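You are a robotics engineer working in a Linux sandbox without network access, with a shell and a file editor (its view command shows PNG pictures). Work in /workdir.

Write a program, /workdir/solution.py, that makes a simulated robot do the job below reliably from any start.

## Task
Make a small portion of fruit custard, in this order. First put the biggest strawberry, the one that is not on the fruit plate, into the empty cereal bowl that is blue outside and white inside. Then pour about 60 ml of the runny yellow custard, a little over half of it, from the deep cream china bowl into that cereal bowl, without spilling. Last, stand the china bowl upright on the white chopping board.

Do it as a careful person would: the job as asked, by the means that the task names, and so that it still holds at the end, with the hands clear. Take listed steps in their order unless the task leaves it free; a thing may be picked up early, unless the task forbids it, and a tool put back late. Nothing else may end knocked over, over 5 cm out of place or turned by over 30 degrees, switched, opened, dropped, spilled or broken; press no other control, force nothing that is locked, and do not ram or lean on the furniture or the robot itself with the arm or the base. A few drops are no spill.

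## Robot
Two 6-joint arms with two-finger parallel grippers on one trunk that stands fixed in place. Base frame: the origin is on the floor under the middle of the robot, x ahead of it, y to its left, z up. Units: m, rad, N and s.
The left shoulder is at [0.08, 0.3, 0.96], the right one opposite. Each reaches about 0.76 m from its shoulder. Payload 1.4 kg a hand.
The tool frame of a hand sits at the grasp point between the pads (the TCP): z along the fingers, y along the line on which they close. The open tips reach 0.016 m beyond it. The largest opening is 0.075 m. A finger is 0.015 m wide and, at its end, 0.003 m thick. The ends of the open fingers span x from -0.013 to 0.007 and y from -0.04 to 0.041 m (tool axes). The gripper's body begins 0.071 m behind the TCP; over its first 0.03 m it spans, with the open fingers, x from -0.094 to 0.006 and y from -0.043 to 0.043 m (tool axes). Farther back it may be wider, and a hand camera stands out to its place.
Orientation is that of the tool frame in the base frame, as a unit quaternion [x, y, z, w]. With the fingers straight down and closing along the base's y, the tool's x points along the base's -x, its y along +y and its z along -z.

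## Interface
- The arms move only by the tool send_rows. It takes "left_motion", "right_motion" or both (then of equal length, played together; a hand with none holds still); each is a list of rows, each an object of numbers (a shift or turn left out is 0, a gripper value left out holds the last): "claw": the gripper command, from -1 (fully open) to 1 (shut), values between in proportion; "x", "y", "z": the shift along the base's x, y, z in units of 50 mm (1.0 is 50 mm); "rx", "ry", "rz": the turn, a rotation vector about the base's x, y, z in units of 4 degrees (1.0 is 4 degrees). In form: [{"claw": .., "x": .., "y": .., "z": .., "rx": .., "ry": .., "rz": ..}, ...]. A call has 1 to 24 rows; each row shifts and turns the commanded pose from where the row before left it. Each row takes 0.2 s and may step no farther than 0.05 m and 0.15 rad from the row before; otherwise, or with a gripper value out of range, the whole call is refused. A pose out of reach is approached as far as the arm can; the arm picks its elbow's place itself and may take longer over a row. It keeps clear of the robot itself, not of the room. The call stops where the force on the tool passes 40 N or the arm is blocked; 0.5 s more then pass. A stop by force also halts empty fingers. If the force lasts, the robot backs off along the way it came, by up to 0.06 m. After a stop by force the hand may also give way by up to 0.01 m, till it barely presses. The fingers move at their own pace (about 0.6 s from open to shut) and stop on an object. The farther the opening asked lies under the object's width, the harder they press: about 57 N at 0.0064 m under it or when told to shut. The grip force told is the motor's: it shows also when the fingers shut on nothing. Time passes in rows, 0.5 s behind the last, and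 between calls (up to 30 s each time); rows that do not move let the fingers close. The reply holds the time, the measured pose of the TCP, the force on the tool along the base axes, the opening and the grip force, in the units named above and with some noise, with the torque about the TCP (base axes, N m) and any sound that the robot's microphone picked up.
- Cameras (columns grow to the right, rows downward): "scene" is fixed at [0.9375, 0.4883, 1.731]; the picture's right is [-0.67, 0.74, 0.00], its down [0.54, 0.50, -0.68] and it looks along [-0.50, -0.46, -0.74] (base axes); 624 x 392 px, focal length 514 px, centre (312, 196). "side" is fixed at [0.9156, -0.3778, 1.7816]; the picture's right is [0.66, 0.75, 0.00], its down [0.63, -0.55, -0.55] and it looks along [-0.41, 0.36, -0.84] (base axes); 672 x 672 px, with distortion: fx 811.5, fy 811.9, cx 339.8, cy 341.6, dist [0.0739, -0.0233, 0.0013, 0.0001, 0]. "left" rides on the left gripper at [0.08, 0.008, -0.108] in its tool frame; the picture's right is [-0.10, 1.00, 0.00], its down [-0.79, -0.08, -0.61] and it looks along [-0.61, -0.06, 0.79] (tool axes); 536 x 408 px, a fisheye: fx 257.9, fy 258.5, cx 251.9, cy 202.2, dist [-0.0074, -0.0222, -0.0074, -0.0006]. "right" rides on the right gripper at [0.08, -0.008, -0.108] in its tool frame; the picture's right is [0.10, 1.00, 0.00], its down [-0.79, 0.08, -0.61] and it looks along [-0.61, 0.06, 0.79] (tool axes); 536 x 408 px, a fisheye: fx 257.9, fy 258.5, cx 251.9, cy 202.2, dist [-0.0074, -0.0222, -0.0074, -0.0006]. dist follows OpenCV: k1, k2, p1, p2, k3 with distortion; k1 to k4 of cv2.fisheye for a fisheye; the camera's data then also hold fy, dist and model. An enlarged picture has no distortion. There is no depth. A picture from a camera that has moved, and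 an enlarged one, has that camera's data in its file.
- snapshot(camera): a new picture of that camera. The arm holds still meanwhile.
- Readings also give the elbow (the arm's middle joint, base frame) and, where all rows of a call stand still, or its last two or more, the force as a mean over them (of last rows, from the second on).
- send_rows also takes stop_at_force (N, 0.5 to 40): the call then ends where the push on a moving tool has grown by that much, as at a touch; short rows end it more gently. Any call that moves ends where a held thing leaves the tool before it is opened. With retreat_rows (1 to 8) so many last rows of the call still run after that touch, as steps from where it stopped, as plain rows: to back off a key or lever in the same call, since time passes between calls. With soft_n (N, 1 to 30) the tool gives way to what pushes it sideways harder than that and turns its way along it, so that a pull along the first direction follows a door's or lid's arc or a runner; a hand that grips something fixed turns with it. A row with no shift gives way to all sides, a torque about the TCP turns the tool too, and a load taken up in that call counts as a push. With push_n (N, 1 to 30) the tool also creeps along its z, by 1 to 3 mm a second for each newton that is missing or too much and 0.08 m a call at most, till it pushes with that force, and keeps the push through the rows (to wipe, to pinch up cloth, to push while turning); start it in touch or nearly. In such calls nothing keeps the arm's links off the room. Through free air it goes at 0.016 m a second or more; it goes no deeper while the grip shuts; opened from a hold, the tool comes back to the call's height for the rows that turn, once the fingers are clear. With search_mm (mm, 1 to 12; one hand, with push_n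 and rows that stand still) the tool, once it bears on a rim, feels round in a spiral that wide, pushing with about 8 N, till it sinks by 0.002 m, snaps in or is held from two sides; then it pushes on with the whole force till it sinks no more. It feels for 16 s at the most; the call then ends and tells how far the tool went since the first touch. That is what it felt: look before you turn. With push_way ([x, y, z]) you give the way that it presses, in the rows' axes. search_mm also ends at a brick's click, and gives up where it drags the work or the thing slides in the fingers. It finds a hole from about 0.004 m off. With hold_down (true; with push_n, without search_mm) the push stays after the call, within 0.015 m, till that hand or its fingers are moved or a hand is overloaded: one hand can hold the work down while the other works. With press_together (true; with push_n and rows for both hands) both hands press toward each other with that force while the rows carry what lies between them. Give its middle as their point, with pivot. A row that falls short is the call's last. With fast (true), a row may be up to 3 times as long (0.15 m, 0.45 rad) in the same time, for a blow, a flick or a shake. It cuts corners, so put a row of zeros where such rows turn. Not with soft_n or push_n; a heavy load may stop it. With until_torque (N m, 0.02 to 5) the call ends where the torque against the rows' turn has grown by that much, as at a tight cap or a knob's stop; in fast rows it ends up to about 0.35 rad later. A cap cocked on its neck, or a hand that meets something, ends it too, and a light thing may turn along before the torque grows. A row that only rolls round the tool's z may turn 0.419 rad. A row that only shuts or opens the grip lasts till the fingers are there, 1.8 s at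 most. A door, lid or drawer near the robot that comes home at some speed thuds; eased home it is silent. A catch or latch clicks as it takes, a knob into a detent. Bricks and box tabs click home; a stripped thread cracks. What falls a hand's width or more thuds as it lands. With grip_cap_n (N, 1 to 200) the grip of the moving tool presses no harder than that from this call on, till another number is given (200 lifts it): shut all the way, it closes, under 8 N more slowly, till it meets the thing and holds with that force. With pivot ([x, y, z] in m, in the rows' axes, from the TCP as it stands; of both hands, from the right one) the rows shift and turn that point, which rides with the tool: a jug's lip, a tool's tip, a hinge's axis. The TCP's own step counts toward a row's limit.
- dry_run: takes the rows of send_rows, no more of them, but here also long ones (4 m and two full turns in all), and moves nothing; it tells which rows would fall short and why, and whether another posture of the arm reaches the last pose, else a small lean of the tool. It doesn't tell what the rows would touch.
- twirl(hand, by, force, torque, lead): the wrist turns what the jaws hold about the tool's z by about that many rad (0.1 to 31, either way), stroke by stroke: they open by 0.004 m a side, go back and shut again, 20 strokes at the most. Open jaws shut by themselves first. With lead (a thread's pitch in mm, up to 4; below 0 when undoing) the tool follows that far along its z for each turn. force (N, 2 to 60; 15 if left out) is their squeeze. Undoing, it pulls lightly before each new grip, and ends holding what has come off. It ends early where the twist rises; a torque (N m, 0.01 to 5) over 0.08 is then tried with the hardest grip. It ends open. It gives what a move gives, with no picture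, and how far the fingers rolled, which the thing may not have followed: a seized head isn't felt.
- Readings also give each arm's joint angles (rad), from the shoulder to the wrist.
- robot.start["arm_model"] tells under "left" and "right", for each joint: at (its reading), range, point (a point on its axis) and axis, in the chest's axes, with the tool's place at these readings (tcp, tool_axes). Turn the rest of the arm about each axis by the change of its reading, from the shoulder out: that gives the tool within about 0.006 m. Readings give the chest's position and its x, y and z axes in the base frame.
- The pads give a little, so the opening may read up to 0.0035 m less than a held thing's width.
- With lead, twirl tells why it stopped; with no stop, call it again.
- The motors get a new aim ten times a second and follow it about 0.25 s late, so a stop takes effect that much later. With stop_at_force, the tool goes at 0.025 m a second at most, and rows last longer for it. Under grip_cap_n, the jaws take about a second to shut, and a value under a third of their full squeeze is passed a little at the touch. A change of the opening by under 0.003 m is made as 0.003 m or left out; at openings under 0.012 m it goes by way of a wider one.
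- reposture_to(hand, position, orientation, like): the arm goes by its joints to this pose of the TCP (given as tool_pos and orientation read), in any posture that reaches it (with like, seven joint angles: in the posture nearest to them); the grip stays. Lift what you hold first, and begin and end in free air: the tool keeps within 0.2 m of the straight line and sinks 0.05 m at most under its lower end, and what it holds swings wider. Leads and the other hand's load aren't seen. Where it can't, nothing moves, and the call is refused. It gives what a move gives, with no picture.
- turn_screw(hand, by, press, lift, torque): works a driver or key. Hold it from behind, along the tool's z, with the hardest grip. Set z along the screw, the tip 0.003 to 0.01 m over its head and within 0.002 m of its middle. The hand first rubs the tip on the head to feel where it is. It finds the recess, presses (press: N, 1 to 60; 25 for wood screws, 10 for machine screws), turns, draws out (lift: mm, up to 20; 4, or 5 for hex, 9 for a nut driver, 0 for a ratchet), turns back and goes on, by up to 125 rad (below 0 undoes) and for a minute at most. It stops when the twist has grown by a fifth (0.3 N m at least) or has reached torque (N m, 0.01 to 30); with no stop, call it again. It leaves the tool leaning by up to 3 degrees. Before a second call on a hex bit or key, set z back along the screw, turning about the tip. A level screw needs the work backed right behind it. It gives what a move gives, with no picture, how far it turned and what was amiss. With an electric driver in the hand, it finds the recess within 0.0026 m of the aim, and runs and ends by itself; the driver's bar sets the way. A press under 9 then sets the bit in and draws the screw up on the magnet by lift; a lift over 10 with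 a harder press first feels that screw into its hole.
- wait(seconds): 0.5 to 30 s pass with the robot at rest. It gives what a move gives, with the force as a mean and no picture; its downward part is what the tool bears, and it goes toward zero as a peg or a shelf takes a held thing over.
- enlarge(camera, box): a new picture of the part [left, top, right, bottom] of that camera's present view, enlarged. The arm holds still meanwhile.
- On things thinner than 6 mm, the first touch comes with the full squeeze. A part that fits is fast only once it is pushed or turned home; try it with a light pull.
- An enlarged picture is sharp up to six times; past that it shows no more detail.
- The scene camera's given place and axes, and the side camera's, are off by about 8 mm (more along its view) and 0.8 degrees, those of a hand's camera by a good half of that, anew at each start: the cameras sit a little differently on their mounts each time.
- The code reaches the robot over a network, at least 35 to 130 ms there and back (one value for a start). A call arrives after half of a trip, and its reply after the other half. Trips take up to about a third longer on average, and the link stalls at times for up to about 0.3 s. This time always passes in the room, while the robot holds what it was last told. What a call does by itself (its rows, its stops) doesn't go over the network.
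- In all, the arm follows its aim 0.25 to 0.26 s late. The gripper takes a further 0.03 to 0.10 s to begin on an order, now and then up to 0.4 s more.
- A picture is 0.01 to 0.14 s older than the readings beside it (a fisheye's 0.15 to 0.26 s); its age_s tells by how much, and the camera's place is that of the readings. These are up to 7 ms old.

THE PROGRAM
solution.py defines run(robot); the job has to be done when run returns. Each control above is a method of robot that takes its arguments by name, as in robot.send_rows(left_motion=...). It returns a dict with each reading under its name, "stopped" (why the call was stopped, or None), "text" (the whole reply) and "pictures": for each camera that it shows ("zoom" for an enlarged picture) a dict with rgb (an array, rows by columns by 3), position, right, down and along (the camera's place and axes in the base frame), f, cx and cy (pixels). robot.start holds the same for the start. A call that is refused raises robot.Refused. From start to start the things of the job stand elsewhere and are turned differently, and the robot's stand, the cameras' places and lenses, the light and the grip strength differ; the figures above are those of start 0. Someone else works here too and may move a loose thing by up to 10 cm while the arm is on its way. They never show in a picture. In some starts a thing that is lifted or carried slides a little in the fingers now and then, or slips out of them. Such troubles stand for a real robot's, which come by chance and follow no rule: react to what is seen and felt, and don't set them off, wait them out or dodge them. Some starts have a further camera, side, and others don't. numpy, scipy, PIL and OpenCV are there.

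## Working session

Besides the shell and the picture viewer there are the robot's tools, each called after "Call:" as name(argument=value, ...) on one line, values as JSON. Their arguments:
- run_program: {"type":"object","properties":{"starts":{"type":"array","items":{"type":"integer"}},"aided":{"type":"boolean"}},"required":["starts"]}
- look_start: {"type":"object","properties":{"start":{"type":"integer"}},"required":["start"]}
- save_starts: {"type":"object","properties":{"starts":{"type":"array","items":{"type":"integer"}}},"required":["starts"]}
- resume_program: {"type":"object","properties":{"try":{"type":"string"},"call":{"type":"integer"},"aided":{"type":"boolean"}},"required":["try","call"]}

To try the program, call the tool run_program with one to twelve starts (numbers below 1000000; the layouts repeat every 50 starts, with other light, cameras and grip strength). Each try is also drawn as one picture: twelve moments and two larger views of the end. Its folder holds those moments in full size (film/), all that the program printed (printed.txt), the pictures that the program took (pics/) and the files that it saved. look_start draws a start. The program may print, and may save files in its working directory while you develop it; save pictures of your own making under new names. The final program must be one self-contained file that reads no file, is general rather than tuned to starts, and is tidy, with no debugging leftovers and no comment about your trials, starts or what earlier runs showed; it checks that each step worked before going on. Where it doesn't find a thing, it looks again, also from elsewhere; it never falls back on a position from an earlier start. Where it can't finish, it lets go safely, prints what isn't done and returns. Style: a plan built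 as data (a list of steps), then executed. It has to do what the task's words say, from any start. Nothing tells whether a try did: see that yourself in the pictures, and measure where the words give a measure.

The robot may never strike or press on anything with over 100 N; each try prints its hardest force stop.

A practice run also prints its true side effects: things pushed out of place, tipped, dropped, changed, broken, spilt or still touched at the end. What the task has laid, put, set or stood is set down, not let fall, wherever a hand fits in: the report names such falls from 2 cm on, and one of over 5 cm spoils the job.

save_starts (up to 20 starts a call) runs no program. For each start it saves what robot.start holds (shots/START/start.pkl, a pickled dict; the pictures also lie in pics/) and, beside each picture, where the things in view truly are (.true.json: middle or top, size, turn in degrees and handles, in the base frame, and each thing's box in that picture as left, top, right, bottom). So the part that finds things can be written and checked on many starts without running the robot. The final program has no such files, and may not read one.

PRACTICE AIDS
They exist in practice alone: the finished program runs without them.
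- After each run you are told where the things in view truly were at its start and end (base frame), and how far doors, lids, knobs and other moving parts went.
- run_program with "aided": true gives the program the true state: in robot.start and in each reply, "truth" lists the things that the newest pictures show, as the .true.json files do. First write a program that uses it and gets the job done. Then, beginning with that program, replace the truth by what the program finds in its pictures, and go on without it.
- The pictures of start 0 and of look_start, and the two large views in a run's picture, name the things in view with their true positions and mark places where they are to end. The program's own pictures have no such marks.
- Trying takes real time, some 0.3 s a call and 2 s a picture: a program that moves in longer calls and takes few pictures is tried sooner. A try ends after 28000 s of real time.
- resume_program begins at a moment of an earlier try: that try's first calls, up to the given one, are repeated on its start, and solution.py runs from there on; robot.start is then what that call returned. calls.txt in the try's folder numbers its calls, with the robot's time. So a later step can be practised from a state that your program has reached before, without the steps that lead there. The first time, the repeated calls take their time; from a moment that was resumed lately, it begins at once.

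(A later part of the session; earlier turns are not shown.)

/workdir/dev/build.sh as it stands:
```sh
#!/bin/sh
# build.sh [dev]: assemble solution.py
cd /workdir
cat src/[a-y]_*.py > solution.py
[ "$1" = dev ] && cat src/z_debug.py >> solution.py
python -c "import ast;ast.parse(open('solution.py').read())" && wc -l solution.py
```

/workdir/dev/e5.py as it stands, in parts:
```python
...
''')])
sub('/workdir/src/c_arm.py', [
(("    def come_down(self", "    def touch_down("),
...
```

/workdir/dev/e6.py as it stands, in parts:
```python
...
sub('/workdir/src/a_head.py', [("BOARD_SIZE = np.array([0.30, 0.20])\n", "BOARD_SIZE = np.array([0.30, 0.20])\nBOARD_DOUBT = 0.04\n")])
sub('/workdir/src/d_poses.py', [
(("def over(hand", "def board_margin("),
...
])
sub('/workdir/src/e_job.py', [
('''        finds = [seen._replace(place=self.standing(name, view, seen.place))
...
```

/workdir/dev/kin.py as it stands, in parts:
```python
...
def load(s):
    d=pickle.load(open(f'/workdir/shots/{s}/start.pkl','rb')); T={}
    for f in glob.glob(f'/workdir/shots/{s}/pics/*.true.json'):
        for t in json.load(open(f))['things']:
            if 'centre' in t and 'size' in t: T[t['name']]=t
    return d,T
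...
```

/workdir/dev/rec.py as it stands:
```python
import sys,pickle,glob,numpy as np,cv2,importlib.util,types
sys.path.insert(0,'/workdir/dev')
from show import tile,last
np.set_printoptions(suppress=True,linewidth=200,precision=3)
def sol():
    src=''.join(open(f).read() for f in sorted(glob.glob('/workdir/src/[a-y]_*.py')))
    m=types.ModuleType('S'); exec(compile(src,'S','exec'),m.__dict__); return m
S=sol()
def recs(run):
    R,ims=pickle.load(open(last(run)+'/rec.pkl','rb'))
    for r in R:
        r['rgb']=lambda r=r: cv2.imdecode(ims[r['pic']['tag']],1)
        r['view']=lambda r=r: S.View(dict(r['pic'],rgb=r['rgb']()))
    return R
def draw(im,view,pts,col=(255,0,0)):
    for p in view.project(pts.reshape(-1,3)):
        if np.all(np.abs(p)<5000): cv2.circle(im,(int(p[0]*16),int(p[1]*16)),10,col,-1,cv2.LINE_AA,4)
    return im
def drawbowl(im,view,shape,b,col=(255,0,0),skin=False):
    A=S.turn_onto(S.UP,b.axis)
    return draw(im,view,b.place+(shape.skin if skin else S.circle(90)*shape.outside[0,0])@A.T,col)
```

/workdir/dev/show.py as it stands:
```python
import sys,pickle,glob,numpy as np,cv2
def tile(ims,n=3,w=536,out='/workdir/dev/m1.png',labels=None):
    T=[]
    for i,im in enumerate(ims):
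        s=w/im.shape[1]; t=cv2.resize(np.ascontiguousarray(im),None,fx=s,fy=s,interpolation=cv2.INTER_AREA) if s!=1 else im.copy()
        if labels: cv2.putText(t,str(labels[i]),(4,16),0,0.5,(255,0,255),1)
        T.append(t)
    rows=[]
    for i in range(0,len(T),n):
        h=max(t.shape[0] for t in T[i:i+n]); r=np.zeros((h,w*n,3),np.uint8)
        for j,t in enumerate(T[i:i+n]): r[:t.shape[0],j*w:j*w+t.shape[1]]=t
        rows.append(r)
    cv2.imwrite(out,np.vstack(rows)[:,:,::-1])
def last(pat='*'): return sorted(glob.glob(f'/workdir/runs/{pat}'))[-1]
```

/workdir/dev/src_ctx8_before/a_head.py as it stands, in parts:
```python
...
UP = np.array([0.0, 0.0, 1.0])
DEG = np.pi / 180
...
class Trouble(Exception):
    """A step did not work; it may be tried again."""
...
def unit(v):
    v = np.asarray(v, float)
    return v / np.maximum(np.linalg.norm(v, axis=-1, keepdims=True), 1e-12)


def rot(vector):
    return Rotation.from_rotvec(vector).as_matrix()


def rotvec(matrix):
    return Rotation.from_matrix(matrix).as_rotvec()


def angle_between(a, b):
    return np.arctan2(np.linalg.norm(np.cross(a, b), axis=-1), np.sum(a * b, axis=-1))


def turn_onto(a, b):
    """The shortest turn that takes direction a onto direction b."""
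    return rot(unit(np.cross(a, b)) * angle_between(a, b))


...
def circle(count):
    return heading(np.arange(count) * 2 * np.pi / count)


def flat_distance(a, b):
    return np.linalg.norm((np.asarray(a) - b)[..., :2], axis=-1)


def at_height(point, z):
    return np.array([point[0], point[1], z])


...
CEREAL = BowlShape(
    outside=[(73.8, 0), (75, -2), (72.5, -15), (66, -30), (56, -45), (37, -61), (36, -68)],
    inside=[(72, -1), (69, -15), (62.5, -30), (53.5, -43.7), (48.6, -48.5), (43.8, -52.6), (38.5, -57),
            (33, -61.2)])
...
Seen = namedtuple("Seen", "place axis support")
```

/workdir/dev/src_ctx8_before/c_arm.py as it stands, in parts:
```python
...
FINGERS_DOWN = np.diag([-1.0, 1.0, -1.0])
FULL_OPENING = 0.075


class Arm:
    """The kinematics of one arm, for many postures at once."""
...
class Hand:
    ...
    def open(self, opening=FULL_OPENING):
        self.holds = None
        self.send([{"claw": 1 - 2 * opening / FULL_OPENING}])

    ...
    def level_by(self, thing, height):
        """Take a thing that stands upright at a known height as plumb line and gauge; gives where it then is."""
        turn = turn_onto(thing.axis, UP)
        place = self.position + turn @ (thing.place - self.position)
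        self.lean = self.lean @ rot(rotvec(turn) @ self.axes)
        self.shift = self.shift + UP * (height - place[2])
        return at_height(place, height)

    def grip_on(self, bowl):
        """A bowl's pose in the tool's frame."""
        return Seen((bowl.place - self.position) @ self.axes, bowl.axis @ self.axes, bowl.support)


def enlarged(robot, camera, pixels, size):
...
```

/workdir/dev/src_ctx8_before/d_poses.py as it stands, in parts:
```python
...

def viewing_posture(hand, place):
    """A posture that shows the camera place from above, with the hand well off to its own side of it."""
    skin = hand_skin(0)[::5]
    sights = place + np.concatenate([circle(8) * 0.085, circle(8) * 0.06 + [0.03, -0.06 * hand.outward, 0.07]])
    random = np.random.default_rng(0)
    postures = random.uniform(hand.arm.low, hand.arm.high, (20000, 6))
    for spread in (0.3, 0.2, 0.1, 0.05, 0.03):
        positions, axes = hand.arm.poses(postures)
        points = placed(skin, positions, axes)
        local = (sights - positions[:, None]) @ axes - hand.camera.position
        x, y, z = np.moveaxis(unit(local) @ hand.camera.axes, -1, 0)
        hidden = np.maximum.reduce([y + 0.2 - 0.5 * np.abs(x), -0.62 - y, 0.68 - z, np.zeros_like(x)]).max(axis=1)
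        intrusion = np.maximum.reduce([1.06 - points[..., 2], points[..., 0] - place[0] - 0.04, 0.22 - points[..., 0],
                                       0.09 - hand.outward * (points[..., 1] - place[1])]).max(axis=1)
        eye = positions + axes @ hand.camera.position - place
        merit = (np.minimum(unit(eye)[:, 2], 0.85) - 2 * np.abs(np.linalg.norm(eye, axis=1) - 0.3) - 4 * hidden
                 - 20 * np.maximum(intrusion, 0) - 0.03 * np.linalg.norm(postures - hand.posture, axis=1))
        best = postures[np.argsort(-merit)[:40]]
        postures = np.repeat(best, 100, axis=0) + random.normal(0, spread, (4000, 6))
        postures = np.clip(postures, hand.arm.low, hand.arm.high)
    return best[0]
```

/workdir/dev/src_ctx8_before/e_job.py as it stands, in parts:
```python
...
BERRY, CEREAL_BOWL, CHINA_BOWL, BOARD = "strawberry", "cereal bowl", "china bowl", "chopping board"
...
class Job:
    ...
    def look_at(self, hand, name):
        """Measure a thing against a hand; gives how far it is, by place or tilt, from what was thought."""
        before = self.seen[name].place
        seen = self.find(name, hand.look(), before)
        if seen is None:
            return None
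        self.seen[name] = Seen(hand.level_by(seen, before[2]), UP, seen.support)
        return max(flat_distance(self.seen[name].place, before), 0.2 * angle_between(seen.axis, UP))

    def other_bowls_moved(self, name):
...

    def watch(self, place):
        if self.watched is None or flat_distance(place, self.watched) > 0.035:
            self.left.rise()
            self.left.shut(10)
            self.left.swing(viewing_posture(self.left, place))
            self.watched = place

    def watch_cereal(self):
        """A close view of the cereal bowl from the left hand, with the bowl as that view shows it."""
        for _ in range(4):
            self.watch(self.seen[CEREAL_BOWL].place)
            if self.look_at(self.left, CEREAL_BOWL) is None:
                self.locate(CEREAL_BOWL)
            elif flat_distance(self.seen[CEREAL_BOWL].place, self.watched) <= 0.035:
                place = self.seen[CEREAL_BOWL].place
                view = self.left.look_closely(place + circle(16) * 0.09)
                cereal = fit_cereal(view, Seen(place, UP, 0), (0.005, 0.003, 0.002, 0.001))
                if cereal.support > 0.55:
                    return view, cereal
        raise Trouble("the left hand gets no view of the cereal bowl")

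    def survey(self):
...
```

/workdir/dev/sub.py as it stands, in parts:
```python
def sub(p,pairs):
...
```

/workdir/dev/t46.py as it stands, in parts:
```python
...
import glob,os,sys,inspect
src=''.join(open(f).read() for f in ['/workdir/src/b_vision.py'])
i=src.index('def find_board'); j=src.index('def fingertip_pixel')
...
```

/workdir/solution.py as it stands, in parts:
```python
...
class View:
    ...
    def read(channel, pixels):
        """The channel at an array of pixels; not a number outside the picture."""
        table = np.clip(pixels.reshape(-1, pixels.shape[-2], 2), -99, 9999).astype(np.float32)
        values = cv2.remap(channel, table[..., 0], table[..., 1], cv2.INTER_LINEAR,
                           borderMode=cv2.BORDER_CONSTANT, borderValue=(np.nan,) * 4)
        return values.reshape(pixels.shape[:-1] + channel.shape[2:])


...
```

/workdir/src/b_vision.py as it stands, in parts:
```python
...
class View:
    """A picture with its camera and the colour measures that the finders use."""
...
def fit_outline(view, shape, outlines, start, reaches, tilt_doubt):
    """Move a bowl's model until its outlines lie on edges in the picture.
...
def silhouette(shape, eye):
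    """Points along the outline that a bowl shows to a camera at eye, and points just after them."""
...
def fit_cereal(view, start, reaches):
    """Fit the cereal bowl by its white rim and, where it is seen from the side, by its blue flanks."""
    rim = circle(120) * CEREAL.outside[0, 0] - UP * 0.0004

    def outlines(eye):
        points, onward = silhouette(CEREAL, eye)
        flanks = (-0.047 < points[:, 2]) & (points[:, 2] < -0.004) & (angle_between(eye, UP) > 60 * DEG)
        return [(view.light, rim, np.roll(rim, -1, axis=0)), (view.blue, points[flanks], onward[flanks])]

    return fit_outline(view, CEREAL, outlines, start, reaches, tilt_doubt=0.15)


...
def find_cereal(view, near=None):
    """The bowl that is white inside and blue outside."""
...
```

```bash
cd /workdir; cat > dev/t77.py <<'E'
import sys; sys.path.insert(0,'dev')
from rec import *
R=pickle.load(open('/tmp/shallow.pkl','rb'))
def make(variant):
    def fit_cereal(view,start,reaches):
        rim = S.circle(120) * S.CEREAL.outside[0, 0] - S.UP * 0.0004; nxt=np.roll(rim,-1,axis=0)
        def outlines(eye):
            points, onward = S.silhouette(S.CEREAL, eye)
            side=S.angle_between(eye,S.UP)>60*S.DEG
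            flanks = (-0.047 < points[:, 2]) & (points[:, 2] < -0.004) & side
            fl=(view.blue, points[flanks], onward[flanks])
            if not side or variant=='A': return [(view.light, rim, nxt), fl]
            if variant=='B': return [(view.log, rim, nxt), fl]
            facing=S.unit(rim*[1,1,0])@S.unit(eye*[1,1,0])
            if variant=='C': k=np.abs(facing)>0.3; return [(view.light, rim[k], nxt[k]), fl]
            if variant=='D': k=facing>0.2; f=facing<-0.2; return [(view.light, rim[k], nxt[k]),(view.log, rim[f], nxt[f]), fl]
            if variant=='E': k=facing>0.2; top=points[:,2]>=-0.004; top&=(points[:,:2]@eye[:2]<0); return [(view.light, rim[k], nxt[k]),(view.log, points[top], onward[top]), fl]
            if variant=='F': k=facing>0.2; up=points[:,2]>-0.047; return [(view.light, rim[k], nxt[k]),(view.log, points[up], onward[up])]
        return S.fit_outline(view, S.CEREAL, outlines, start, reaches, tilt_doubt=0.15)
    return fit_cereal
views=[S.View(r[2]) for r in R]
el=np.array([90-S.angle_between(v.position-(r[4][0] if r[4] else r[3]),S.UP)/S.DEG for v,r in zip(views,R)])
print('elev',np.percentile(el,[0,10,50,90,100]))
res={}
for var in sys.argv[1]:
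    S.fit_cereal=make(var); out=[S.find_cereal(v,r[3]) for v,r in zip(views,R)]; res[var]=out
    for lo,hi in((-90,10),(10,18),(18,31),(31,90)):
        k=[i for i in range(len(R)) if lo<=el[i]<hi]
        if not k: continue
        ok=[i for i in k if out[i] is not None]
        print(var,lo,hi,len(k),'none',len(k)-len(ok),'sup',np.percentile([out[i].support for i in ok],[0,10,50,90]).round(2),'tilt',np.percentile([S.angle_between(out[i].axis,S.UP)/S.DEG for i in ok],[50,90,100]).round(1),
          'err',np.percentile([np.linalg.norm(out[i].place-R[i][5]-S.UP*0.034)*1000 for i in ok if R[i][5] is not None],[50,90,100]).round(0))
    print(' none:',[(R[i][0],R[i][1]) for i in range(len(R)) if out[i] is None],flush=True)
pickle.dump({k:[o and tuple(o) for o in v] for k,v in res.items()},open('/tmp/t77_%s.pkl'%sys.argv[1],'wb'))
E
(python dev/t77.py ABC > /tmp/a.txt &  python dev/t77.py DEF > /tmp/b.txt; wait); cat /tmp/a.txt /tmp/b.txt
```

```text
elev [ 2.542  7.404 16.561 26.969 34.15 ]
A -90 10 40 none 0 sup [0.56 0.58 0.71 0.85] tilt [0.4 5.6 6.3] err [ 8. 12. 33.]
A 10 18 63 none 0 sup [0.7  0.74 0.83 0.9 ] tilt [1.1 3.8 6. ] err [ 7. 12. 19.]
A 18 31 79 none 8 sup [0.64 0.73 0.81 0.88] tilt [2.  6.2 7.7] err [ 6. 12. 20.]
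A 31 90 3 none 0 sup [0.78 0.79 0.85 0.88] tilt [6.5 6.9 7. ] err [19. 20. 21.]
 none: [('027_start2106', '006_right'), ('027_start2106', '010_right'), ('027_start2106', '014_right'), ('027_start2106', '018_right'), ('027_start2106', '022_right'), ('027_start2106', '026_right'), ('027_start2106', '030_right'), ('027_start2106', '035_right')]
B -90 10 40 none 0 sup [0.67 0.73 0.8  0.85] tilt [0.7 5.4 5.7] err [  9.  12. 147.]
B 10 18 63 none 0 sup [0.63 0.72 0.78 0.86] tilt [1.1 3.8 6. ] err [ 7. 13. 18.]
B 18 31 79 none 8 sup [0.65 0.72 0.77 0.86] tilt [1.9 5.8 8. ] err [ 5. 13. 20.]
B 31 90 3 none 0 sup [0.76 0.78 0.86 0.88] tilt [6.5 6.9 7. ] err [19. 20. 20.]
 none: [('027_start2106', '006_right'), ('027_start2106', '010_right'), ('027_start2106', '014_right'), ('027_start2106', '018_right'), ('027_start2106', '022_right'), ('027_start2106', '026_right'), ('027_start2106', '030_right'), ('027_start2106', '035_right')]
C -90 10 40 none 1 sup [0.56 0.58 0.7  0.86] tilt [0.5 5.6 6.4] err [ 9. 11. 32.]
C 10 18 63 none 0 sup [0.68 0.74 0.82 0.89] tilt [1.1 3.8 6. ] err [ 8. 13. 18.]
C 18 31 79 none 8 sup [0.65 0.71 0.79 0.87] tilt [1.9 6.2 7.6] err [ 6. 12. 20.]
C 31 90 3 none 0 sup [0.75 0.77 0.83 0.86] tilt [6.6 6.9 7. ] err [19. 20. 21.]
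 none: [('027_start2106', '006_right'), ('027_start2106', '010_right'), ('027_start2106', '014_right'), ('027_start2106', '018_right'), ('027_start2106', '022_right'), ('027_start2106', '026_right'), ('027_start2106', '030_right'), ('027_start2106', '035_right'), ('033_start180561', '065_right')]
elev [ 2.542  7.404 16.561 26.969 34.15 ]
D -90 10 40 none 0 sup [0.71 0.74 0.79 0.86] tilt [0.7 5.5 6.4] err [ 9. 31. 80.]
D 10 18 63 none 0 sup [0.68 0.72 0.81 0.88] tilt [1.1 3.9 6. ] err [ 7. 12. 18.]
D 18 31 79 none 8 sup [0.67 0.7  0.78 0.87] tilt [2.  5.7 7.6] err [ 5. 12. 20.]
D 31 90 3 none 0 sup [0.74 0.76 0.86 0.87] tilt [6.5 6.9 7. ] err [19. 20. 21.]
 none: [('027_start2106', '006_right'), ('027_start2106', '010_right'), ('027_start2106', '014_right'), ('027_start2106', '018_right'), ('027_start2106', '022_right'), ('027_start2106', '026_right'), ('027_start2106', '030_right'), ('027_start2106', '035_right')]
E -90 10 40 none 0 sup [0.68 0.74 0.79 0.85] tilt [0.8 5.3 5.5] err [10. 12. 32.]
E 10 18 63 none 0 sup [0.68 0.73 0.81 0.88] tilt [1.1 3.8 6. ] err [ 8. 13. 18.]
E 18 31 79 none 8 sup [0.68 0.72 0.77 0.85] tilt [1.8 5.5 7.7] err [ 5. 12. 20.]
E 31 90 3 none 0 sup [0.75 0.77 0.86 0.87] tilt [6.6 7.  7.1] err [19. 20. 21.]
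 none: [('027_start2106', '006_right'), ('027_start2106', '010_right'), ('027_start2106', '014_right'), ('027_start2106', '018_right'), ('027_start2106', '022_right'), ('027_start2106', '026_right'), ('027_start2106', '030_right'), ('027_start2106', '035_right')]
F -90 10 40 none 0 sup [0.7  0.72 0.81 0.87] tilt [0.8 5.3 5.6] err [10. 14. 32.]
F 10 18 63 none 0 sup [0.67 0.72 0.79 0.85] tilt [1.1 3.8 6. ] err [ 8. 13. 18.]
F 18 31 79 none 8 sup [0.66 0.7  0.75 0.85] tilt [1.8 5.5 7.9] err [ 5. 12. 20.]
F 31 90 3 none 0 sup [0.76 0.77 0.79 0.81] tilt [6.5 7.  7.1] err [19. 20. 21.]
 none: [('027_start2106', '006_right'), ('027_start2106', '010_right'), ('027_start2106', '014_right'), ('027_start2106', '018_right'), ('027_start2106', '022_right'), ('027_start2106', '026_right'), ('027_start2106', '030_right'), ('027_start2106', '035_right')]
```

```bash
cd /workdir; cat > dev/t78.py <<'E'
import sys; sys.path.insert(0,'dev')
from rec import *
R=pickle.load(open('/tmp/shallow.pkl','rb')); E=pickle.load(open('/tmp/t77_DEF.pkl','rb'))['E']
ims=[];lab=[]
for r,e in zip(R,E):
    run,tag,pic,near,out,t=r
    big=e is not None and t is not None and np.linalg.norm(e[0]-t-S.UP*0.034)>0.025
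    if (run,tag) in (('027_start2106','006_right'),('027_start2106','035_right')) or big:
        print(run,tag,near,out,t,e)
        v=S.View(pic); im=pic['rgb'].copy(); drawbowl(im,v,S.CEREAL,S.Seen(near,S.UP,0),(255,255,0))
        if out: drawbowl(im,v,S.CEREAL,S.Seen(*out),(255,0,0))
        if e: drawbowl(im,v,S.CEREAL,S.Seen(*e),(0,255,0))
        ims.append(im); lab.append(run+tag)
tile(ims[:6],3,536,labels=lab[:6])
E
python dev/t78.py
```

```text
026_start1802 007_right [ 0.71  -0.045  0.968] (array([ 0.71 , -0.021,  0.998]), array([-0.091, -0.037,  0.995]), np.float64(0.8833333333333333)) [ 0.707 -0.028  0.934] (array([ 0.71 , -0.021,  0.997]), array([-0.089, -0.036,  0.995]), np.float64(0.7651515151515151))
027_start2106 006_right [ 0.694 -0.055  0.968] None [ 0.662 -0.04   0.934] None
027_start2106 035_right [ 0.694 -0.055  0.968] (array([ 0.662, -0.043,  0.953]), array([0.048, 0.045, 0.998]), np.float64(0.675)) [ 0.662 -0.04   0.934] None
042_start24302 007_right [ 0.709 -0.028  0.968] (array([ 0.708, -0.021,  1.   ]), array([-0.089, -0.041,  0.995]), np.float64(0.8916666666666667)) [ 0.707 -0.028  0.934] (array([ 0.709, -0.021,  0.999]), array([-0.088, -0.038,  0.995]), np.float64(0.8195488721804511))
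```

View /workdir/dev/m1.png

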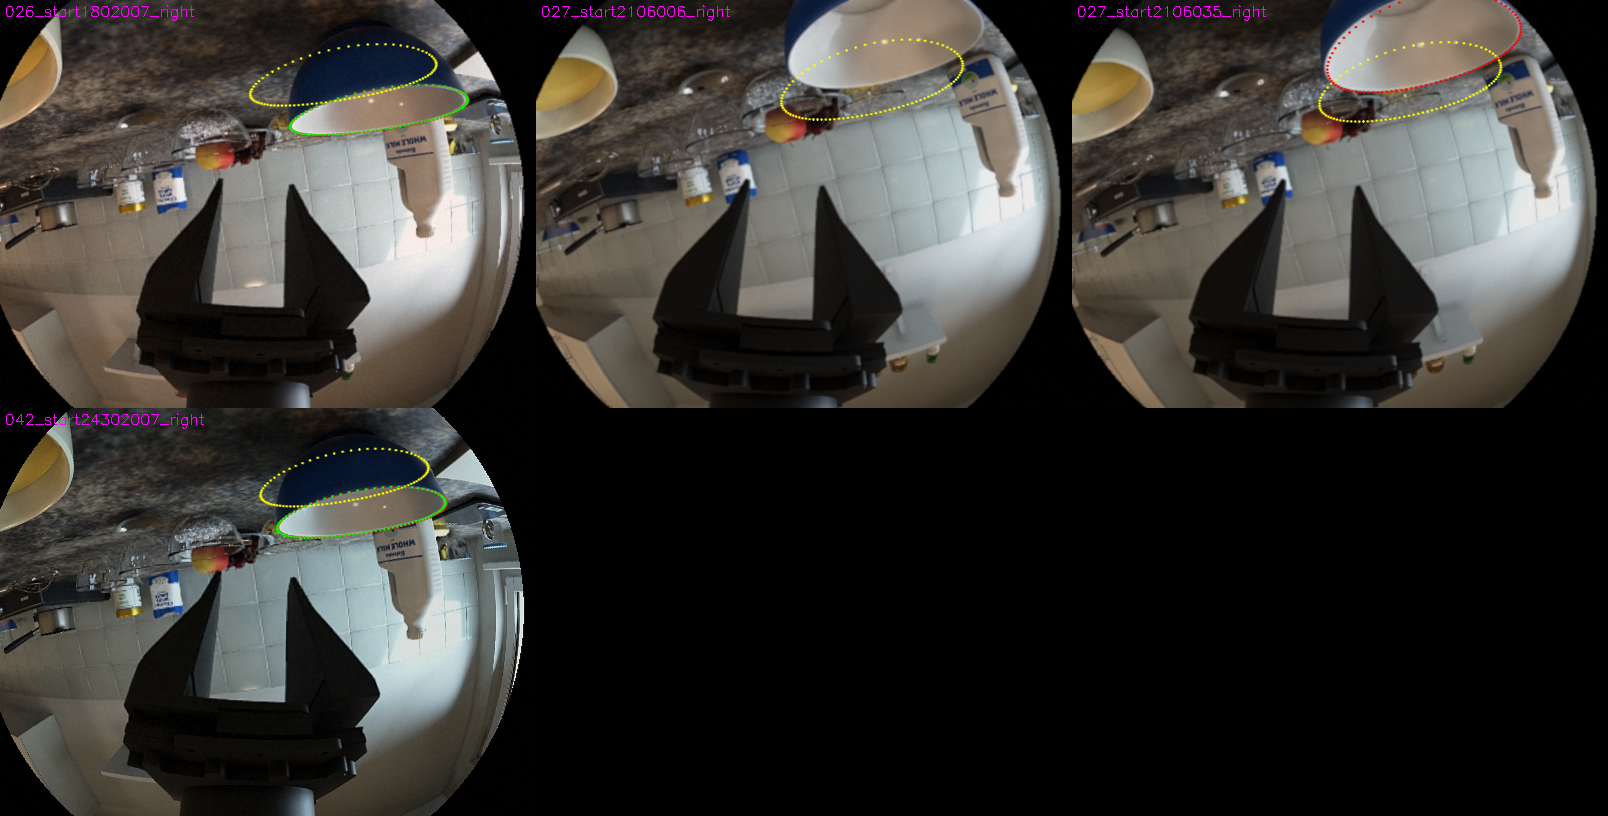

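```bash
cd /workdir; cat > /tmp/e.py <<'E'
import sys; sys.path.insert(0,'dev')
from sub import sub
sub('src/b_vision.py',[('''    """Fit the cereal bowl by its white rim and, where it is seen from the side, by its blue flanks."""
    rim = circle(120) * CEREAL.outside[0, 0] - UP * 0.0004

    def outlines(eye):
        points, onward = silhouette(CEREAL, eye)
        flanks = (-0.047 < points[:, 2]) & (points[:, 2] < -0.004) & (angle_between(eye, UP) > 60 * DEG)
        return [(view.light, rim, np.roll(rim, -1, axis=0)), (view.blue, points[flanks], onward[flanks])]
''','''    """Fit the cereal bowl by its white rim; seen from the side, by the near part of that and by its silhouette."""
    rim = circle(120) * CEREAL.outside[0, 0] - UP * 0.0004

    def outlines(eye):
        if angle_between(eye, UP) < 60 * DEG:
            return [(view.light, rim, np.roll(rim, -1, axis=0))]
        points, onward = silhouette(CEREAL, eye)
        near = unit(rim) @ unit(at_height(eye, 0)) > 0.2
        far = (points[:, 2] >= -0.004) & (points @ at_height(eye, 0) < 0)
        flanks = (-0.047 < points[:, 2]) & (points[:, 2] < -0.004)
        return [(view.light, rim[near], np.roll(rim, -1, axis=0)[near]), (view.log, points[far], onward[far]),
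                (view.blue, points[flanks], onward[flanks])]
''')])
E
python /tmp/e.py; cat src/z_debug.py; (python dev/t74.py find_cereal right 2 > /tmp/a.txt & python dev/t74.py find_cereal left 6 > /tmp/b.txt; wait); cat /tmp/a.txt /tmp/b.txt | cut -c1-200
```

```text
# ---------------------------------------------------------------- DEV ONLY
import pickle, time, traceback
np.set_printoptions(suppress=True, linewidth=200, precision=3)
_LOG = open('log.txt', 'w'); _REC = []; _S = {}
def _log(*a): print('%6.1f' % _S.get('t', 0), *a, file=_LOG, flush=True)
def _mm(v): return '[' + ' '.join('%.1f' % (1000 * x) for x in v) + ']'
def _truth(key):
    for t in _S.get('truth') or []:
        if key in t['name'] and 'centre' in t and 'size' in t: return np.array(t['centre']), t.get('tilt')
    return None, None
import os, re
_m = re.search(r'start(\d+)', os.getcwd()); _N = int(_m.group(1)) if _m else -1; _log('cwd', os.getcwd())
NO_SIDE = 3000 <= _N < 5000 or _N >= 70000; BLIND = 4000 <= _N < 5000
_fv = Job.fixed_views
Job.fixed_views = lambda s: [] if BLIND and not s.has_seen_all() else _fv(s)
class _Spy:
    def __init__(s, r): s.r = r; s.start = dict(r.start, pictures={k: v for k, v in r.start['pictures'].items() if not (NO_SIDE and k == 'side')}); s.Refused = r.Refused; s.n = 0; _S['truth'] = r.start.get('truth')
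    def __getattr__(s, name):
        def call(**k):
            r = getattr(s.r, name)(**k); s.n += 1
            _S['t'] = r.get('time_s', _S.get('t', 0)); _S['n'] = s.n
            if r.get('truth'): _S['truth'] = r['truth']
            _S['side'] = sd = 'left' if _S.get('job') and _S['job'].hand.side == 'left' else 'right'
            w = r.get(sd + '_width')
            if sd + '_tool_pos' in r: _S.setdefault('trail', []).append(np.array(r[sd + '_tool_pos']))
            if w is not None:
                if 0.00025 < abs(w - _S.get('w', w)) and max(w, _S['w']) < 0.045: _log('   WIDTH call', s.n, name, _S['w'], '->', w, r[sd + '_tool_pos'])
                _S['w'] = w
            for key in ('big straw', 'cereal bowl', 'china', 'board'):
                t = _truth(key)[0]; o = _S.setdefault('pos', {}).get(key)
                if t is not None:
                    if o is not None and np.linalg.norm(t - o) > 0.004 and not (key in ('big straw', 'china') and (w or _S.get('w', 1)) < 0.045 and max(t[2], o[2]) > 0.93): _log('   MOVED', key, _mm(t - o), 'call', s.n, name, 'hand', r.get(sd + '_tool_pos'))
                    _S['pos'][key] = t
            if name == 'send_rows':
                odd = [l for l in r['text'].split('\n') if not l.startswith(('time_s', 'left_', 'right_', 'chest', 'right joints allow', 'left joints allow'))]
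                if odd or r['stopped']: _log('   ! call', s.n, r['stopped'], odd)
            for cam, p in r.get('pictures', {}).items(): p['tag'] = '%03d_%s' % (s.n, k.get('camera'))
            return r
        return call
_vinit = View.__init__
def _vi(s, p): _vinit(s, p); s.pic = p
View.__init__ = _vi
def _wrapfind(name, key=None, dz=0):
    f = globals()[name]
    def g(view, *a, **k):
        _S['depth'] = _S.get('depth', 0) + 1
        r = f(view, *a, **k); _S['depth'] -= 1
        if _S['depth'] == 0:
            txt = r
            if isinstance(r, Seen):
                txt = '%s tilt %.1f sup %.2f' % (_mm(r.place), angle_between(r.axis, UP) / DEG, r.support); t, tl = _truth(key)
                if t is not None: txt += ' err %s truetilt %s' % (_mm(r.place - t - UP * dz), tl)
            _log('    ', name, view.pic.get('tag'), txt)
            pic = {k2: v for k2, v in view.pic.items() if k2 != 'rgb'}; pic.update(position=view.position, right=view.axes[:, 0], down=view.axes[:, 1], along=view.axes[:, 2])
            _S.setdefault('ims', {}).setdefault(pic.get('tag'), cv2.imencode('.png', view.pic['rgb'])[1])
            cl = lambda x: tuple(x) if isinstance(x, Seen) else ('CEREAL' if x is CEREAL else 'CHINA' if x is CHINA else x)
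            _REC.append(dict(f=name, pic=pic, args=[cl(x) for x in a], out=cl(r), truth=_truth(key) if key else None))
        return r
    globals()[name] = g
for _a in (('find_berry', 'big straw'), ('find_cereal', 'cereal bowl', 0.034), ('find_china', 'china', 0.025), ('find_board', 'board', 0.006), ('fit_china', 'china', 0.025), ('fit_cereal', 'cereal bowl', 0.034), ('custard_in',), ('berry_in',)): _wrapfind(*_a)
for _k, _f in list(FINDERS.items()): FINDERS[_k] = globals()[_f.__name__]
def _wrapm(cls, name, after):
    f = getattr(cls, name)
    def g(s, *a, **k):
        n = _S.get('n', 0); _S['n0'] = len(_S.setdefault('trail', []))
        try: r = f(s, *a, **k)
        except Exception as e: _log('  X', name, repr(e)); raise
        _log(' ', name, '(calls %d-%d)' % (n + 1, _S.get('n', 0)), after(s, r, *a)); return r
    setattr(cls, name, g); return g
def _tt(key): t, tl = _truth(key); return '' if t is None else ' TRUE %s %s tilt %s' % (key, _mm(t), tl)
_wrapm(Hand, 'settle', lambda s, r, p, A, *a: '%s to %s miss %s %s elbow %.2f' % (s.side, _mm(p), _mm(s.position - p), (rotvec(s.axes @ A.T) / DEG).round(1), s.posture[2]) + (' trail ' + ' '.join(_mm(q + s.shift - p) for q in _S['trail'][_S['n0']:-1]) if len(_S['trail']) - _S['n0'] > 2 else ''))
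_wrapm(Hand, 'come_down', lambda s, r, p, A: 'miss %s' % _mm(s.position - p) + (' HELD UP' if s.position[2] - p[2] > 0.004 else ''))
_wrapm(Hand, 'swing', lambda s, r, q: '%s at %s dq %s' % (s.side, _mm(s.position), (s.posture - q).round(2)))
_wrapm(Hand, 'shut', lambda s, r, f: '%s at %s width %.4f force %.1f' % (s.side, _mm(s.position), s.reading('width'), s.reading('gripper_force')) + _tt('big straw') + _tt('china'))
_wrapm(Hand, 'touch_down', lambda s, r, h: 'z-h ' + ' '.join('%.0f' % (1000 * (q[2] + s.shift[2] - h)) for q in _S['trail'][_S['n0'] - 1:]) + _tt('china'))
_wrapm(Hand, 'level_by', lambda s, r, *a: '%s lean %s shift %s' % (s.side, (rotvec(s.lean) / DEG).round(1), _mm(s.shift)))
_open = Hand.open
def _op(s, *a): _log('  before open', _mm(s.position), 'w %.4f' % s.reading('width'), _tt('big straw'), _tt('china'), _tt('cereal bowl')); _open(s, *a)
Hand.open = _op
_wrapm(Job, 'tip', lambda s, r, t, p: 'to %.1f read %.1f' % (t / DEG, angle_between(s.held_china().axis, UP) / DEG) + _tt('china'))
_wait = Hand.wait
def _wt(s, t):
    _wait(s, t); j = _S['job']
    if t == 0.7: _log('   hold read %.1f want %.1f w %.4f' % (angle_between(j.held_china().axis, UP) / DEG, j.tilt / DEG, s.reading('width')), _tt('china'))
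Hand.wait = _wt
_wrapm(Job, 'align_cameras', lambda s, r: ' '.join(k + _mm(v) for k, v in s.camera_shifts.items()))
_wrapm(Job, 'gauge', lambda s, r: 'CUSTARD %.1f POURED %.1f' % (s.custard, s.poured()))
_wrapm(Job, 'aim', lambda s, r: ('LOOSE ' if s.loose else '') + 'grip %s %s target %s yaw %.0f lip %.0f lean %s' % (_mm(s.grip.place), s.grip.axis, _mm(s.pour.target), (s.pour.yaw - s.right.arm.bearing(s.pour.target)) / DEG, s.pour.lip / DEG, (rotvec(s.right.lean) / DEG).round(1)) + _tt('cereal bowl'))
def _wrapplan(name):
    f = globals()[name]
    def g(hand, *a):
        p, A = f(hand, *a); _log('   ', name, _mm(p), 'pitch %.0f roll %.0f' % (angle_between(A[:, 2], -UP) / DEG, np.arcsin(A[2, 1]) / DEG), 'rel', _mm(p - a[0]) if isinstance(a[0], np.ndarray) else ''); return p, A
    globals()[name] = g
for _a in ('berry_grip_pose', 'berry_release_pose', 'rim_grip_pose', 'standing_pose'): _wrapplan(_a)
_co = carry_out
def carry_out(job, step):
    _S['job'] = job
    _log('STEP', step.aim, 'call', _S.get('n', 0)); r = _co(job, step); _log('STEP result', r); return r
_run = run
def run(robot):
    t = time.process_time()
    try: _run(_Spy(robot))
    except Exception: _log(traceback.format_exc()); raise
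    finally:
        _log('cpu %.0f' % (time.process_time() - t)); pickle.dump((_REC, _S.get('ims')), open('rec.pkl', 'wb'))
026 1802 053_right OLD err [-9.  6.  1.] tilt 1.0 sup 0.67 NEW err [-3.  7. -2.] tilt 0.2 sup 0.70
027 2106 035_right OLD err [ -0.  -3. -15.] tilt 3.7 sup 0.68 NEW None
028 3111 016_right OLD err [-0.  4.  7.] tilt 6.4 sup 0.76 NEW err [10.  5.  4.] tilt 5.3 sup 0.84
028 3111 022_right OLD err [ 2. -3.  1.] tilt 0.3 sup 0.59 NEW err [10. -4. -2.] tilt 1.0 sup 0.82
033 180561 021_right OLD err [-28.  -3.   5.] tilt 1.0 sup 0.67 NEW err [11. -3.  1.] tilt 0.6 sup 0.78
033 180561 030_right OLD err [1. 0. 2.] tilt 0.5 sup 0.68 NEW err [ 8.  0. -0.] tilt 0.7 sup 0.81
034 180561 006_right OLD err [0. 4. 8.] tilt 6.1 sup 0.82 NEW err [9. 6. 6.] tilt 5.5 sup 0.90
034 180561 012_right OLD err [-5. -3.  2.] tilt 0.8 sup 0.68 NEW err [ 9. -4. -1.] tilt 0.8 sup 0.79
034 571275 007_right OLD err [-8.  5. 17.] tilt 3.0 sup 0.78 NEW err [ 1.  6. 15.] tilt 3.1 sup 0.85
041 15073 024_right OLD err [-3. -6.  4.] tilt 2.8 sup 0.71 NEW err [ 3. -6.  1.] tilt 2.8 sup 0.80
042 558811 014_right OLD err [-12.  -2.   3.] tilt 1.0 sup 0.62 NEW err [14. -0. -5.] tilt 3.9 sup 0.79
042 558811 022_right OLD err [-18.  -1.   2.] tilt 1.2 sup 0.62 NEW err [ 9. -2. -2.] tilt 0.7 sup 0.80
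042 558811 033_right OLD err [-27.  -2.   2.] tilt 1.3 sup 0.57 NEW err [ 8. -2. -3.] tilt 1.3 sup 0.76
042 558811 048_right OLD err [-15.   0.   2.] tilt 0.9 sup 0.64 NEW err [ 4. -4. -0.] tilt 1.0 sup 0.70
042 558811 056_right OLD err [-16.  -4.   2.] tilt 0.7 sup 0.59 NEW err [10. -3. -1.] tilt 0.7 sup 0.77
042 558811 067_right OLD err [-25.  -1.   3.] tilt 1.0 sup 0.63 NEW err [10. -2. -1.] tilt 0.8 sup 0.79
042 558811 086_right OLD None NEW err [12.  2. -4.] tilt 3.7 sup 0.78
042 558811 094_right OLD err [-31.   2.   5.] tilt 1.7 sup 0.62 NEW err [ 7. -1. -3.] tilt 1.2 sup 0.77
042 558811 104_right OLD err [593. 576. -30.] tilt 7.3 sup 0.65 NEW err [ 5. -7.  2.] tilt 0.6 sup 0.68
101 pct 10/50/90 of (mm, deg, dsupport) [[0.22, 1.17, 11.31], [0.06, 0.23, 1.29], [-0.17, -0.05, 0.14]] 22s
042 52378 041_left OLD None NEW err [ -0.   4. -18.] tilt 2.6 sup 1.00
042 52378 044_left OLD None NEW err [ -1.   5. -19.] tilt 2.7 sup 1.00
042 52378 047_left OLD None NEW err [ -1.   5. -19.] tilt 2.6 sup 1.00
042 52378 050_left OLD None NEW err [ -1.   6. -19.] tilt 2.7 sup 1.00
042 52378 058_left OLD None NEW err [ -1.   6. -20.] tilt 2.6 sup 1.00
042 52378 061_left OLD None NEW err [ -1.   6. -20.] tilt 2.6 sup 1.00
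042 52378 064_left OLD None NEW err [ -1.   6. -20.] tilt 2.6 sup 1.00
042 52378 067_left OLD None NEW err [ -1.   6. -20.] tilt 2.6 sup 0.99
042 52378 075_left OLD None NEW err [ -1.   6. -20.] tilt 2.6 sup 0.99
042 52378 078_left OLD None NEW err [ -1.   6. -20.] tilt 2.6 sup 1.00
042 52378 081_left OLD None NEW err [ -1.   6. -19.] tilt 2.6 sup 1.00
042 52378 084_left OLD None NEW err [ -1.   6. -20.] tilt 2.6 sup 1.00
042 52378 092_left OLD None NEW err [ -1.   6. -19.] tilt 2.7 sup 1.00
042 52378 095_left OLD None NEW err [ -1.   6. -19.] tilt 2.7 sup 1.00
042 52378 098_left OLD None NEW err [ -1.   6. -19.] tilt 2.7 sup 1.00
042 52378 101_left OLD None NEW err [ -1.   6. -19.] tilt 2.7 sup 1.00
042 52378 109_left OLD None NEW err [ -1.   6. -20.] tilt 2.6 sup 1.00
042 52378 112_left OLD None NEW err [ -0.   6. -19.] tilt 2.6 sup 1.00
042 52378 115_left OLD None NEW err [ -0.   6. -19.] tilt 2.6 sup 1.00
042 52378 118_left OLD None NEW err [ -0.   6. -19.] tilt 2.6 sup 0.99
042 558811 111_left OLD err [445. 552.  14.] tilt 9.7 sup 0.60 NEW None
042 558811 115_left OLD err [485. 520.  -5.] tilt 0.8 sup 0.60 NEW err [485. 507.  -4.] tilt 4.3 sup 0.62
042 558811 117_left OLD err [475. 522. -13.] tilt 2.0 sup 0.60 NEW err [500. 497. -18.] tilt 5.0 sup 0.59
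042 558811 119_left OLD err [483. 521.  -2.] tilt 0.4 sup 0.66 NEW None
150 pct 10/50/90 of (mm, deg, dsupport) [[0.0, 0.0, 0.01], [0.0, 0.0, 0.01], [0.0, 0.0, 0.0]] 18s
```

```bash
cd /workdir; cat > dev/t79.py <<'E'
import sys; sys.path.insert(0,'dev')
from rec import *
R=pickle.load(open('/tmp/shallow.pkl','rb'))
rows=[]
for run,tag,pic,near,out,t in R:
    if out is None or t is None: continue
    v=S.View(pic); b=S.find_cereal(v,near)
    if b is None: continue
    u=S.unit(b.place-v.position); el=np.degrees(np.arcsin(-u[2]))
    rows.append((el,out[2],b.support,(b.place-out[0])@u*1000,(b.place-t-S.UP*0.034)@u*1000,(out[0]-t-S.UP*0.034)@u*1000,np.linalg.norm(b.place-v.position)))
A=np.array(rows)
for lo,hi in((0,6),(6,8),(8,10),(10,14),(14,18),(18,24),(24,31)):
    for s0,s1 in((0,0.8),(0.8,1.1)):
        k=(A[:,0]>=lo)&(A[:,0]<hi)&(A[:,1]>=s0)&(A[:,1]<s1)
        if k.any(): print(lo,hi,'oldsup',s0,'n',k.sum(),'new-old',np.percentile(A[k,3],[10,50,90]).round(1),'new-true',np.percentile(A[k,4],[10,50,90]).round(1),'old-true',np.percentile(A[k,5],[10,50,90]).round(1),'dist %.2f'%np.median(A[k,6]))
E
python dev/t79.py
```

```text
0 6 oldsup 0 n 11 new-old [ 3.4 25.1 33.3] new-true [2.5 8.2 9.2] old-true [-26.3 -13.9   5.5] dist 0.19
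0 6 oldsup 0.8 n 1 new-old [0.2 0.2 0.2] new-true [3.1 3.1 3.1] old-true [2.9 2.9 2.9] dist 0.21
6 8 oldsup 0 n 7 new-old [ 0.9  1.9 18.9] new-true [2.4 6.4 8.4] old-true [-11.7   0.6   4.1] dist 0.19
6 8 oldsup 0.8 n 2 new-old [1.6 4.7 7.9] new-true [1.6 5.2 8.9] old-true [-0.   0.5  1. ] dist 0.23
8 10 oldsup 0 n 10 new-old [1.1 2.6 7.3] new-true [-0.1  5.3  9.1] old-true [-1.4  0.7  5.7] dist 0.21
8 10 oldsup 0.8 n 6 new-old [-0.   0.6  2.4] new-true [0.8 6.5 7.7] old-true [0.6 5.3 6.2] dist 0.23
10 14 oldsup 0 n 4 new-old [1.5 2.8 7.5] new-true [0.3 0.8 1.6] old-true [-6.6 -2.5 -0.1] dist 0.19
10 14 oldsup 0.8 n 37 new-old [0.1 1.2 2.6] new-true [-2.9  4.2  7.3] old-true [-4.3  2.7  6.2] dist 0.23
14 18 oldsup 0 n 7 new-old [0.4 1.1 2.7] new-true [0.3 1.7 5.7] old-true [-2.3  1.   4.7] dist 0.18
14 18 oldsup 0.8 n 17 new-old [-0.2  0.5  2. ] new-true [-1.2  1.6  4.5] old-true [-3.   1.   3.9] dist 0.20
18 24 oldsup 0 n 7 new-old [-0.1  1.8  6.5] new-true [0.7 2.2 4.2] old-true [-5.8  0.9  3.5] dist 0.18
18 24 oldsup 0.8 n 30 new-old [-0.   0.2  1.3] new-true [-1.5  2.3  5.1] old-true [-1.8  1.9  5. ] dist 0.18
24 31 oldsup 0.8 n 34 new-old [-0.1  0.1  0.7] new-true [0.2 2.2 4.3] old-true [-0.2  2.2  3.7] dist 0.20
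```

```bash
cd /workdir; cat > /tmp/e.py <<'E'
import sys; sys.path.insert(0,'dev')
from sub import sub
sub('src/c_arm.py',[('''        """Take a thing that stands upright at a known height as plumb line and gauge; gives where it then is."""
        turn = turn_onto(thing.axis, UP)
        place = self.position + turn @ (thing.place - self.position)
        self.lean = self.lean @ rot(rotvec(turn) @ self.axes)
        self.shift = self.shift + UP * (height - place[2])
        return at_height(place, height)
''','''        """Take a thing that stands upright at a known height as plumb line and gauge; gives where it then is.

        Gives None, and changes nothing, where the readings would have to be farther off than they can be.
        """
        turn = turn_onto(thing.axis, UP)
        place = self.position + turn @ (thing.place - self.position)
        lean, shift = self.lean @ rot(rotvec(turn) @ self.axes), self.shift + UP * (height - place[2])
        if np.linalg.norm(rotvec(lean)) > MOST_LEAN or abs(shift[2]) > MOST_SAG:
            return None
        self.lean, self.shift = lean, shift
        return at_height(place, height)
'''),('FULL_OPENING = 0.075\n','FULL_OPENING = 0.075\nMOST_LEAN = 15 * DEG\nMOST_SAG = 0.05\n')])
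sub('src/d_poses.py',[('def viewing_posture(hand, place):','def viewing_posture(hand, place, distance=0.3):'),
 ('''        merit = (np.minimum(unit(eye)[:, 2], 0.85) - 2 * np.abs(np.linalg.norm(eye, axis=1) - 0.3) - 4 * hidden
''','''        merit = (np.minimum(unit(eye)[:, 2], 0.85) - 2 * np.abs(np.linalg.norm(eye, axis=1) - distance) - 4 * hidden
''')])
sub('src/e_job.py',[('''        if seen is None:
            return None
        self.seen[name] = Seen(hand.level_by(seen, before[2]), UP, seen.support)
        return max(flat_distance(self.seen[name].place, before), 0.2 * angle_between(seen.axis, UP))
''','''        if seen is None or (place := hand.level_by(seen, before[2])) is None:
            return None
        self.seen[name] = Seen(place, UP, seen.support)
        return max(flat_distance(place, before), 0.2 * angle_between(seen.axis, UP))
'''),
('    def watch(self, place):','    def watch(self, place, distance):'),
('viewing_posture(self.left, place))','viewing_posture(self.left, place, distance))'),
('''        for _ in range(4):
            self.watch(self.seen[CEREAL_BOWL].place)
''','''        for distance in (0.30, 0.32, 0.28, 0.34):
            self.watch(self.seen[CEREAL_BOWL].place, distance)
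'''),
('''                    return view, cereal
        raise Trouble("the left hand gets no view''','''                    return view, cereal
            self.watched = None
        raise Trouble("the left hand gets no view''')])
E
python /tmp/e.py; (python dev/t74.py find_cereal scene,side 5 > /tmp/a.txt & (python dev/t74.py find_china right,left,scene,side 12 '03[4-9]*,04*' > /tmp/b.txt); wait); cat /tmp/a.txt /tmp/b.txt | cut -c1-200
```

```text
033 870408 030_scene OLD err [-24.   3.   9.] tilt 6.7 sup 0.68 NEW err [-25.   6.   1.] tilt 2.7 sup 0.68
123 pct 10/50/90 of (mm, deg, dsupport) [[0.0, 0.0, 0.02], [0.0, 0.0, 0.0], [0.0, 0.0, 0.0]] 43s
96 pct 10/50/90 of (mm, deg, dsupport) [[0.0, 0.0, 0.03], [0.0, 0.0, 0.02], [0.0, 0.0, 0.0]] 36s
```

```bash
cd /workdir; cat dev/t63.py | head -30; timeout 560 python dev/t63.py 2>&1 | tail -20 | cut -c1-220
```

```text
from rec import *
from kin import load,STARTS
from multiprocessing import Pool
class R:
    def __init__(s,d): s.start=d
KEY={S.BERRY:'big straw',S.CEREAL_BOWL:'cereal bowl',S.CHINA_BOWL:'china',S.BOARD:'board'}
def one(s):
    d,T=load(s); job=S.Job(R(d)); o='%7d'%s; bad=False
    o+=' cam '+' '.join('%.1f'%(1000*np.linalg.norm(h.camera_offset)) for h in (job.left,job.right))
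    for cam in ('scene','side'):
        if cam not in d['pictures']: o+=' | no side'; continue
        v=S.View(d['pictures'][cam]); o+=' | '+cam; job.seen={}
        for name in (S.BOARD,S.BERRY,S.CEREAL_BOWL,S.CHINA_BOWL):
            t=next((np.array(t['centre']) for n,t in T.items() if KEY[name] in n),None)
            if job.note(name,[v]):
                e=1000*S.flat_distance(job.seen[name].place,t) if t is not None else -1
                o+=' %3.0f'%e
                if e>35: o+='!'
            else: o+='   -'
    return o
if __name__=='__main__':
    for o in Pool(2).map(one,[s for s in STARTS if s>=70000]): print(o)
 570255 cam 9.0 9.2 | scene   9  10   5   2 | side   9  13  11  13
 571275 cam 1.1 4.7 | scene   5  13  12  11 | side   -   9  12   9
 580765 cam 5.2 5.9 | scene   9  12  11  17 | side   8   7   7   7
 581786 cam 7.1 4.0 | scene   7   9   8  12 | side  13  12  11  12
 670306 cam 3.8 2.4 | scene  17  13  18  16 | side   5   3   3   3
 671326 cam 3.5 4.9 | scene  22  24  19  18 | side  11  14  14  13
 680816 cam 5.3 3.5 | scene   3   7   2   4 | side  13   9  10  11
 681837 cam 9.6 5.8 | scene  26  31  31  40! | side  14  12  13  12
 770357 cam 5.9 5.2 | scene  15  17  12  12 | side   8   4  12   9
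 771377 cam 2.3 5.0 | scene   8  11   7   5 | side   6   3   3   3
 780867 cam 10.2 5.2 | scene  17  17  14  14 | side   9  10   9  10
 781888 cam 3.1 3.7 | scene  17  24  23  22 | side  13  14  13  15
 870408 cam 5.2 3.2 | scene  34  25  26  24 | side   7  14   7  11
 871428 cam 9.1 2.5 | scene  18  31  25  41! | side   -   4   2   2
 880918 cam 7.5 8.9 | scene  27  30  26  25 | side   1   1   3   3
 881939 cam 2.0 3.2 | scene  41!  28  33  29 | side   2   5   4   9
 970459 cam 4.7 4.1 | scene  16  30  30  44! | side  12  10   8   7
 971479 cam 7.0 8.0 | scene   6  11   6   4 | side  15  14  14  13
 980969 cam 5.2 2.9 | scene  35  25  29  25 | side  10  11   8  10
 981961 cam 9.4 6.1 | scene  30  35!  26  34 | side  23  16  18  12
```

```bash
cd /workdir; sh dev/build.sh dev; python -c "import ast;ast.parse(open('solution.py').read())"
```

```text
1636 solution.py
```

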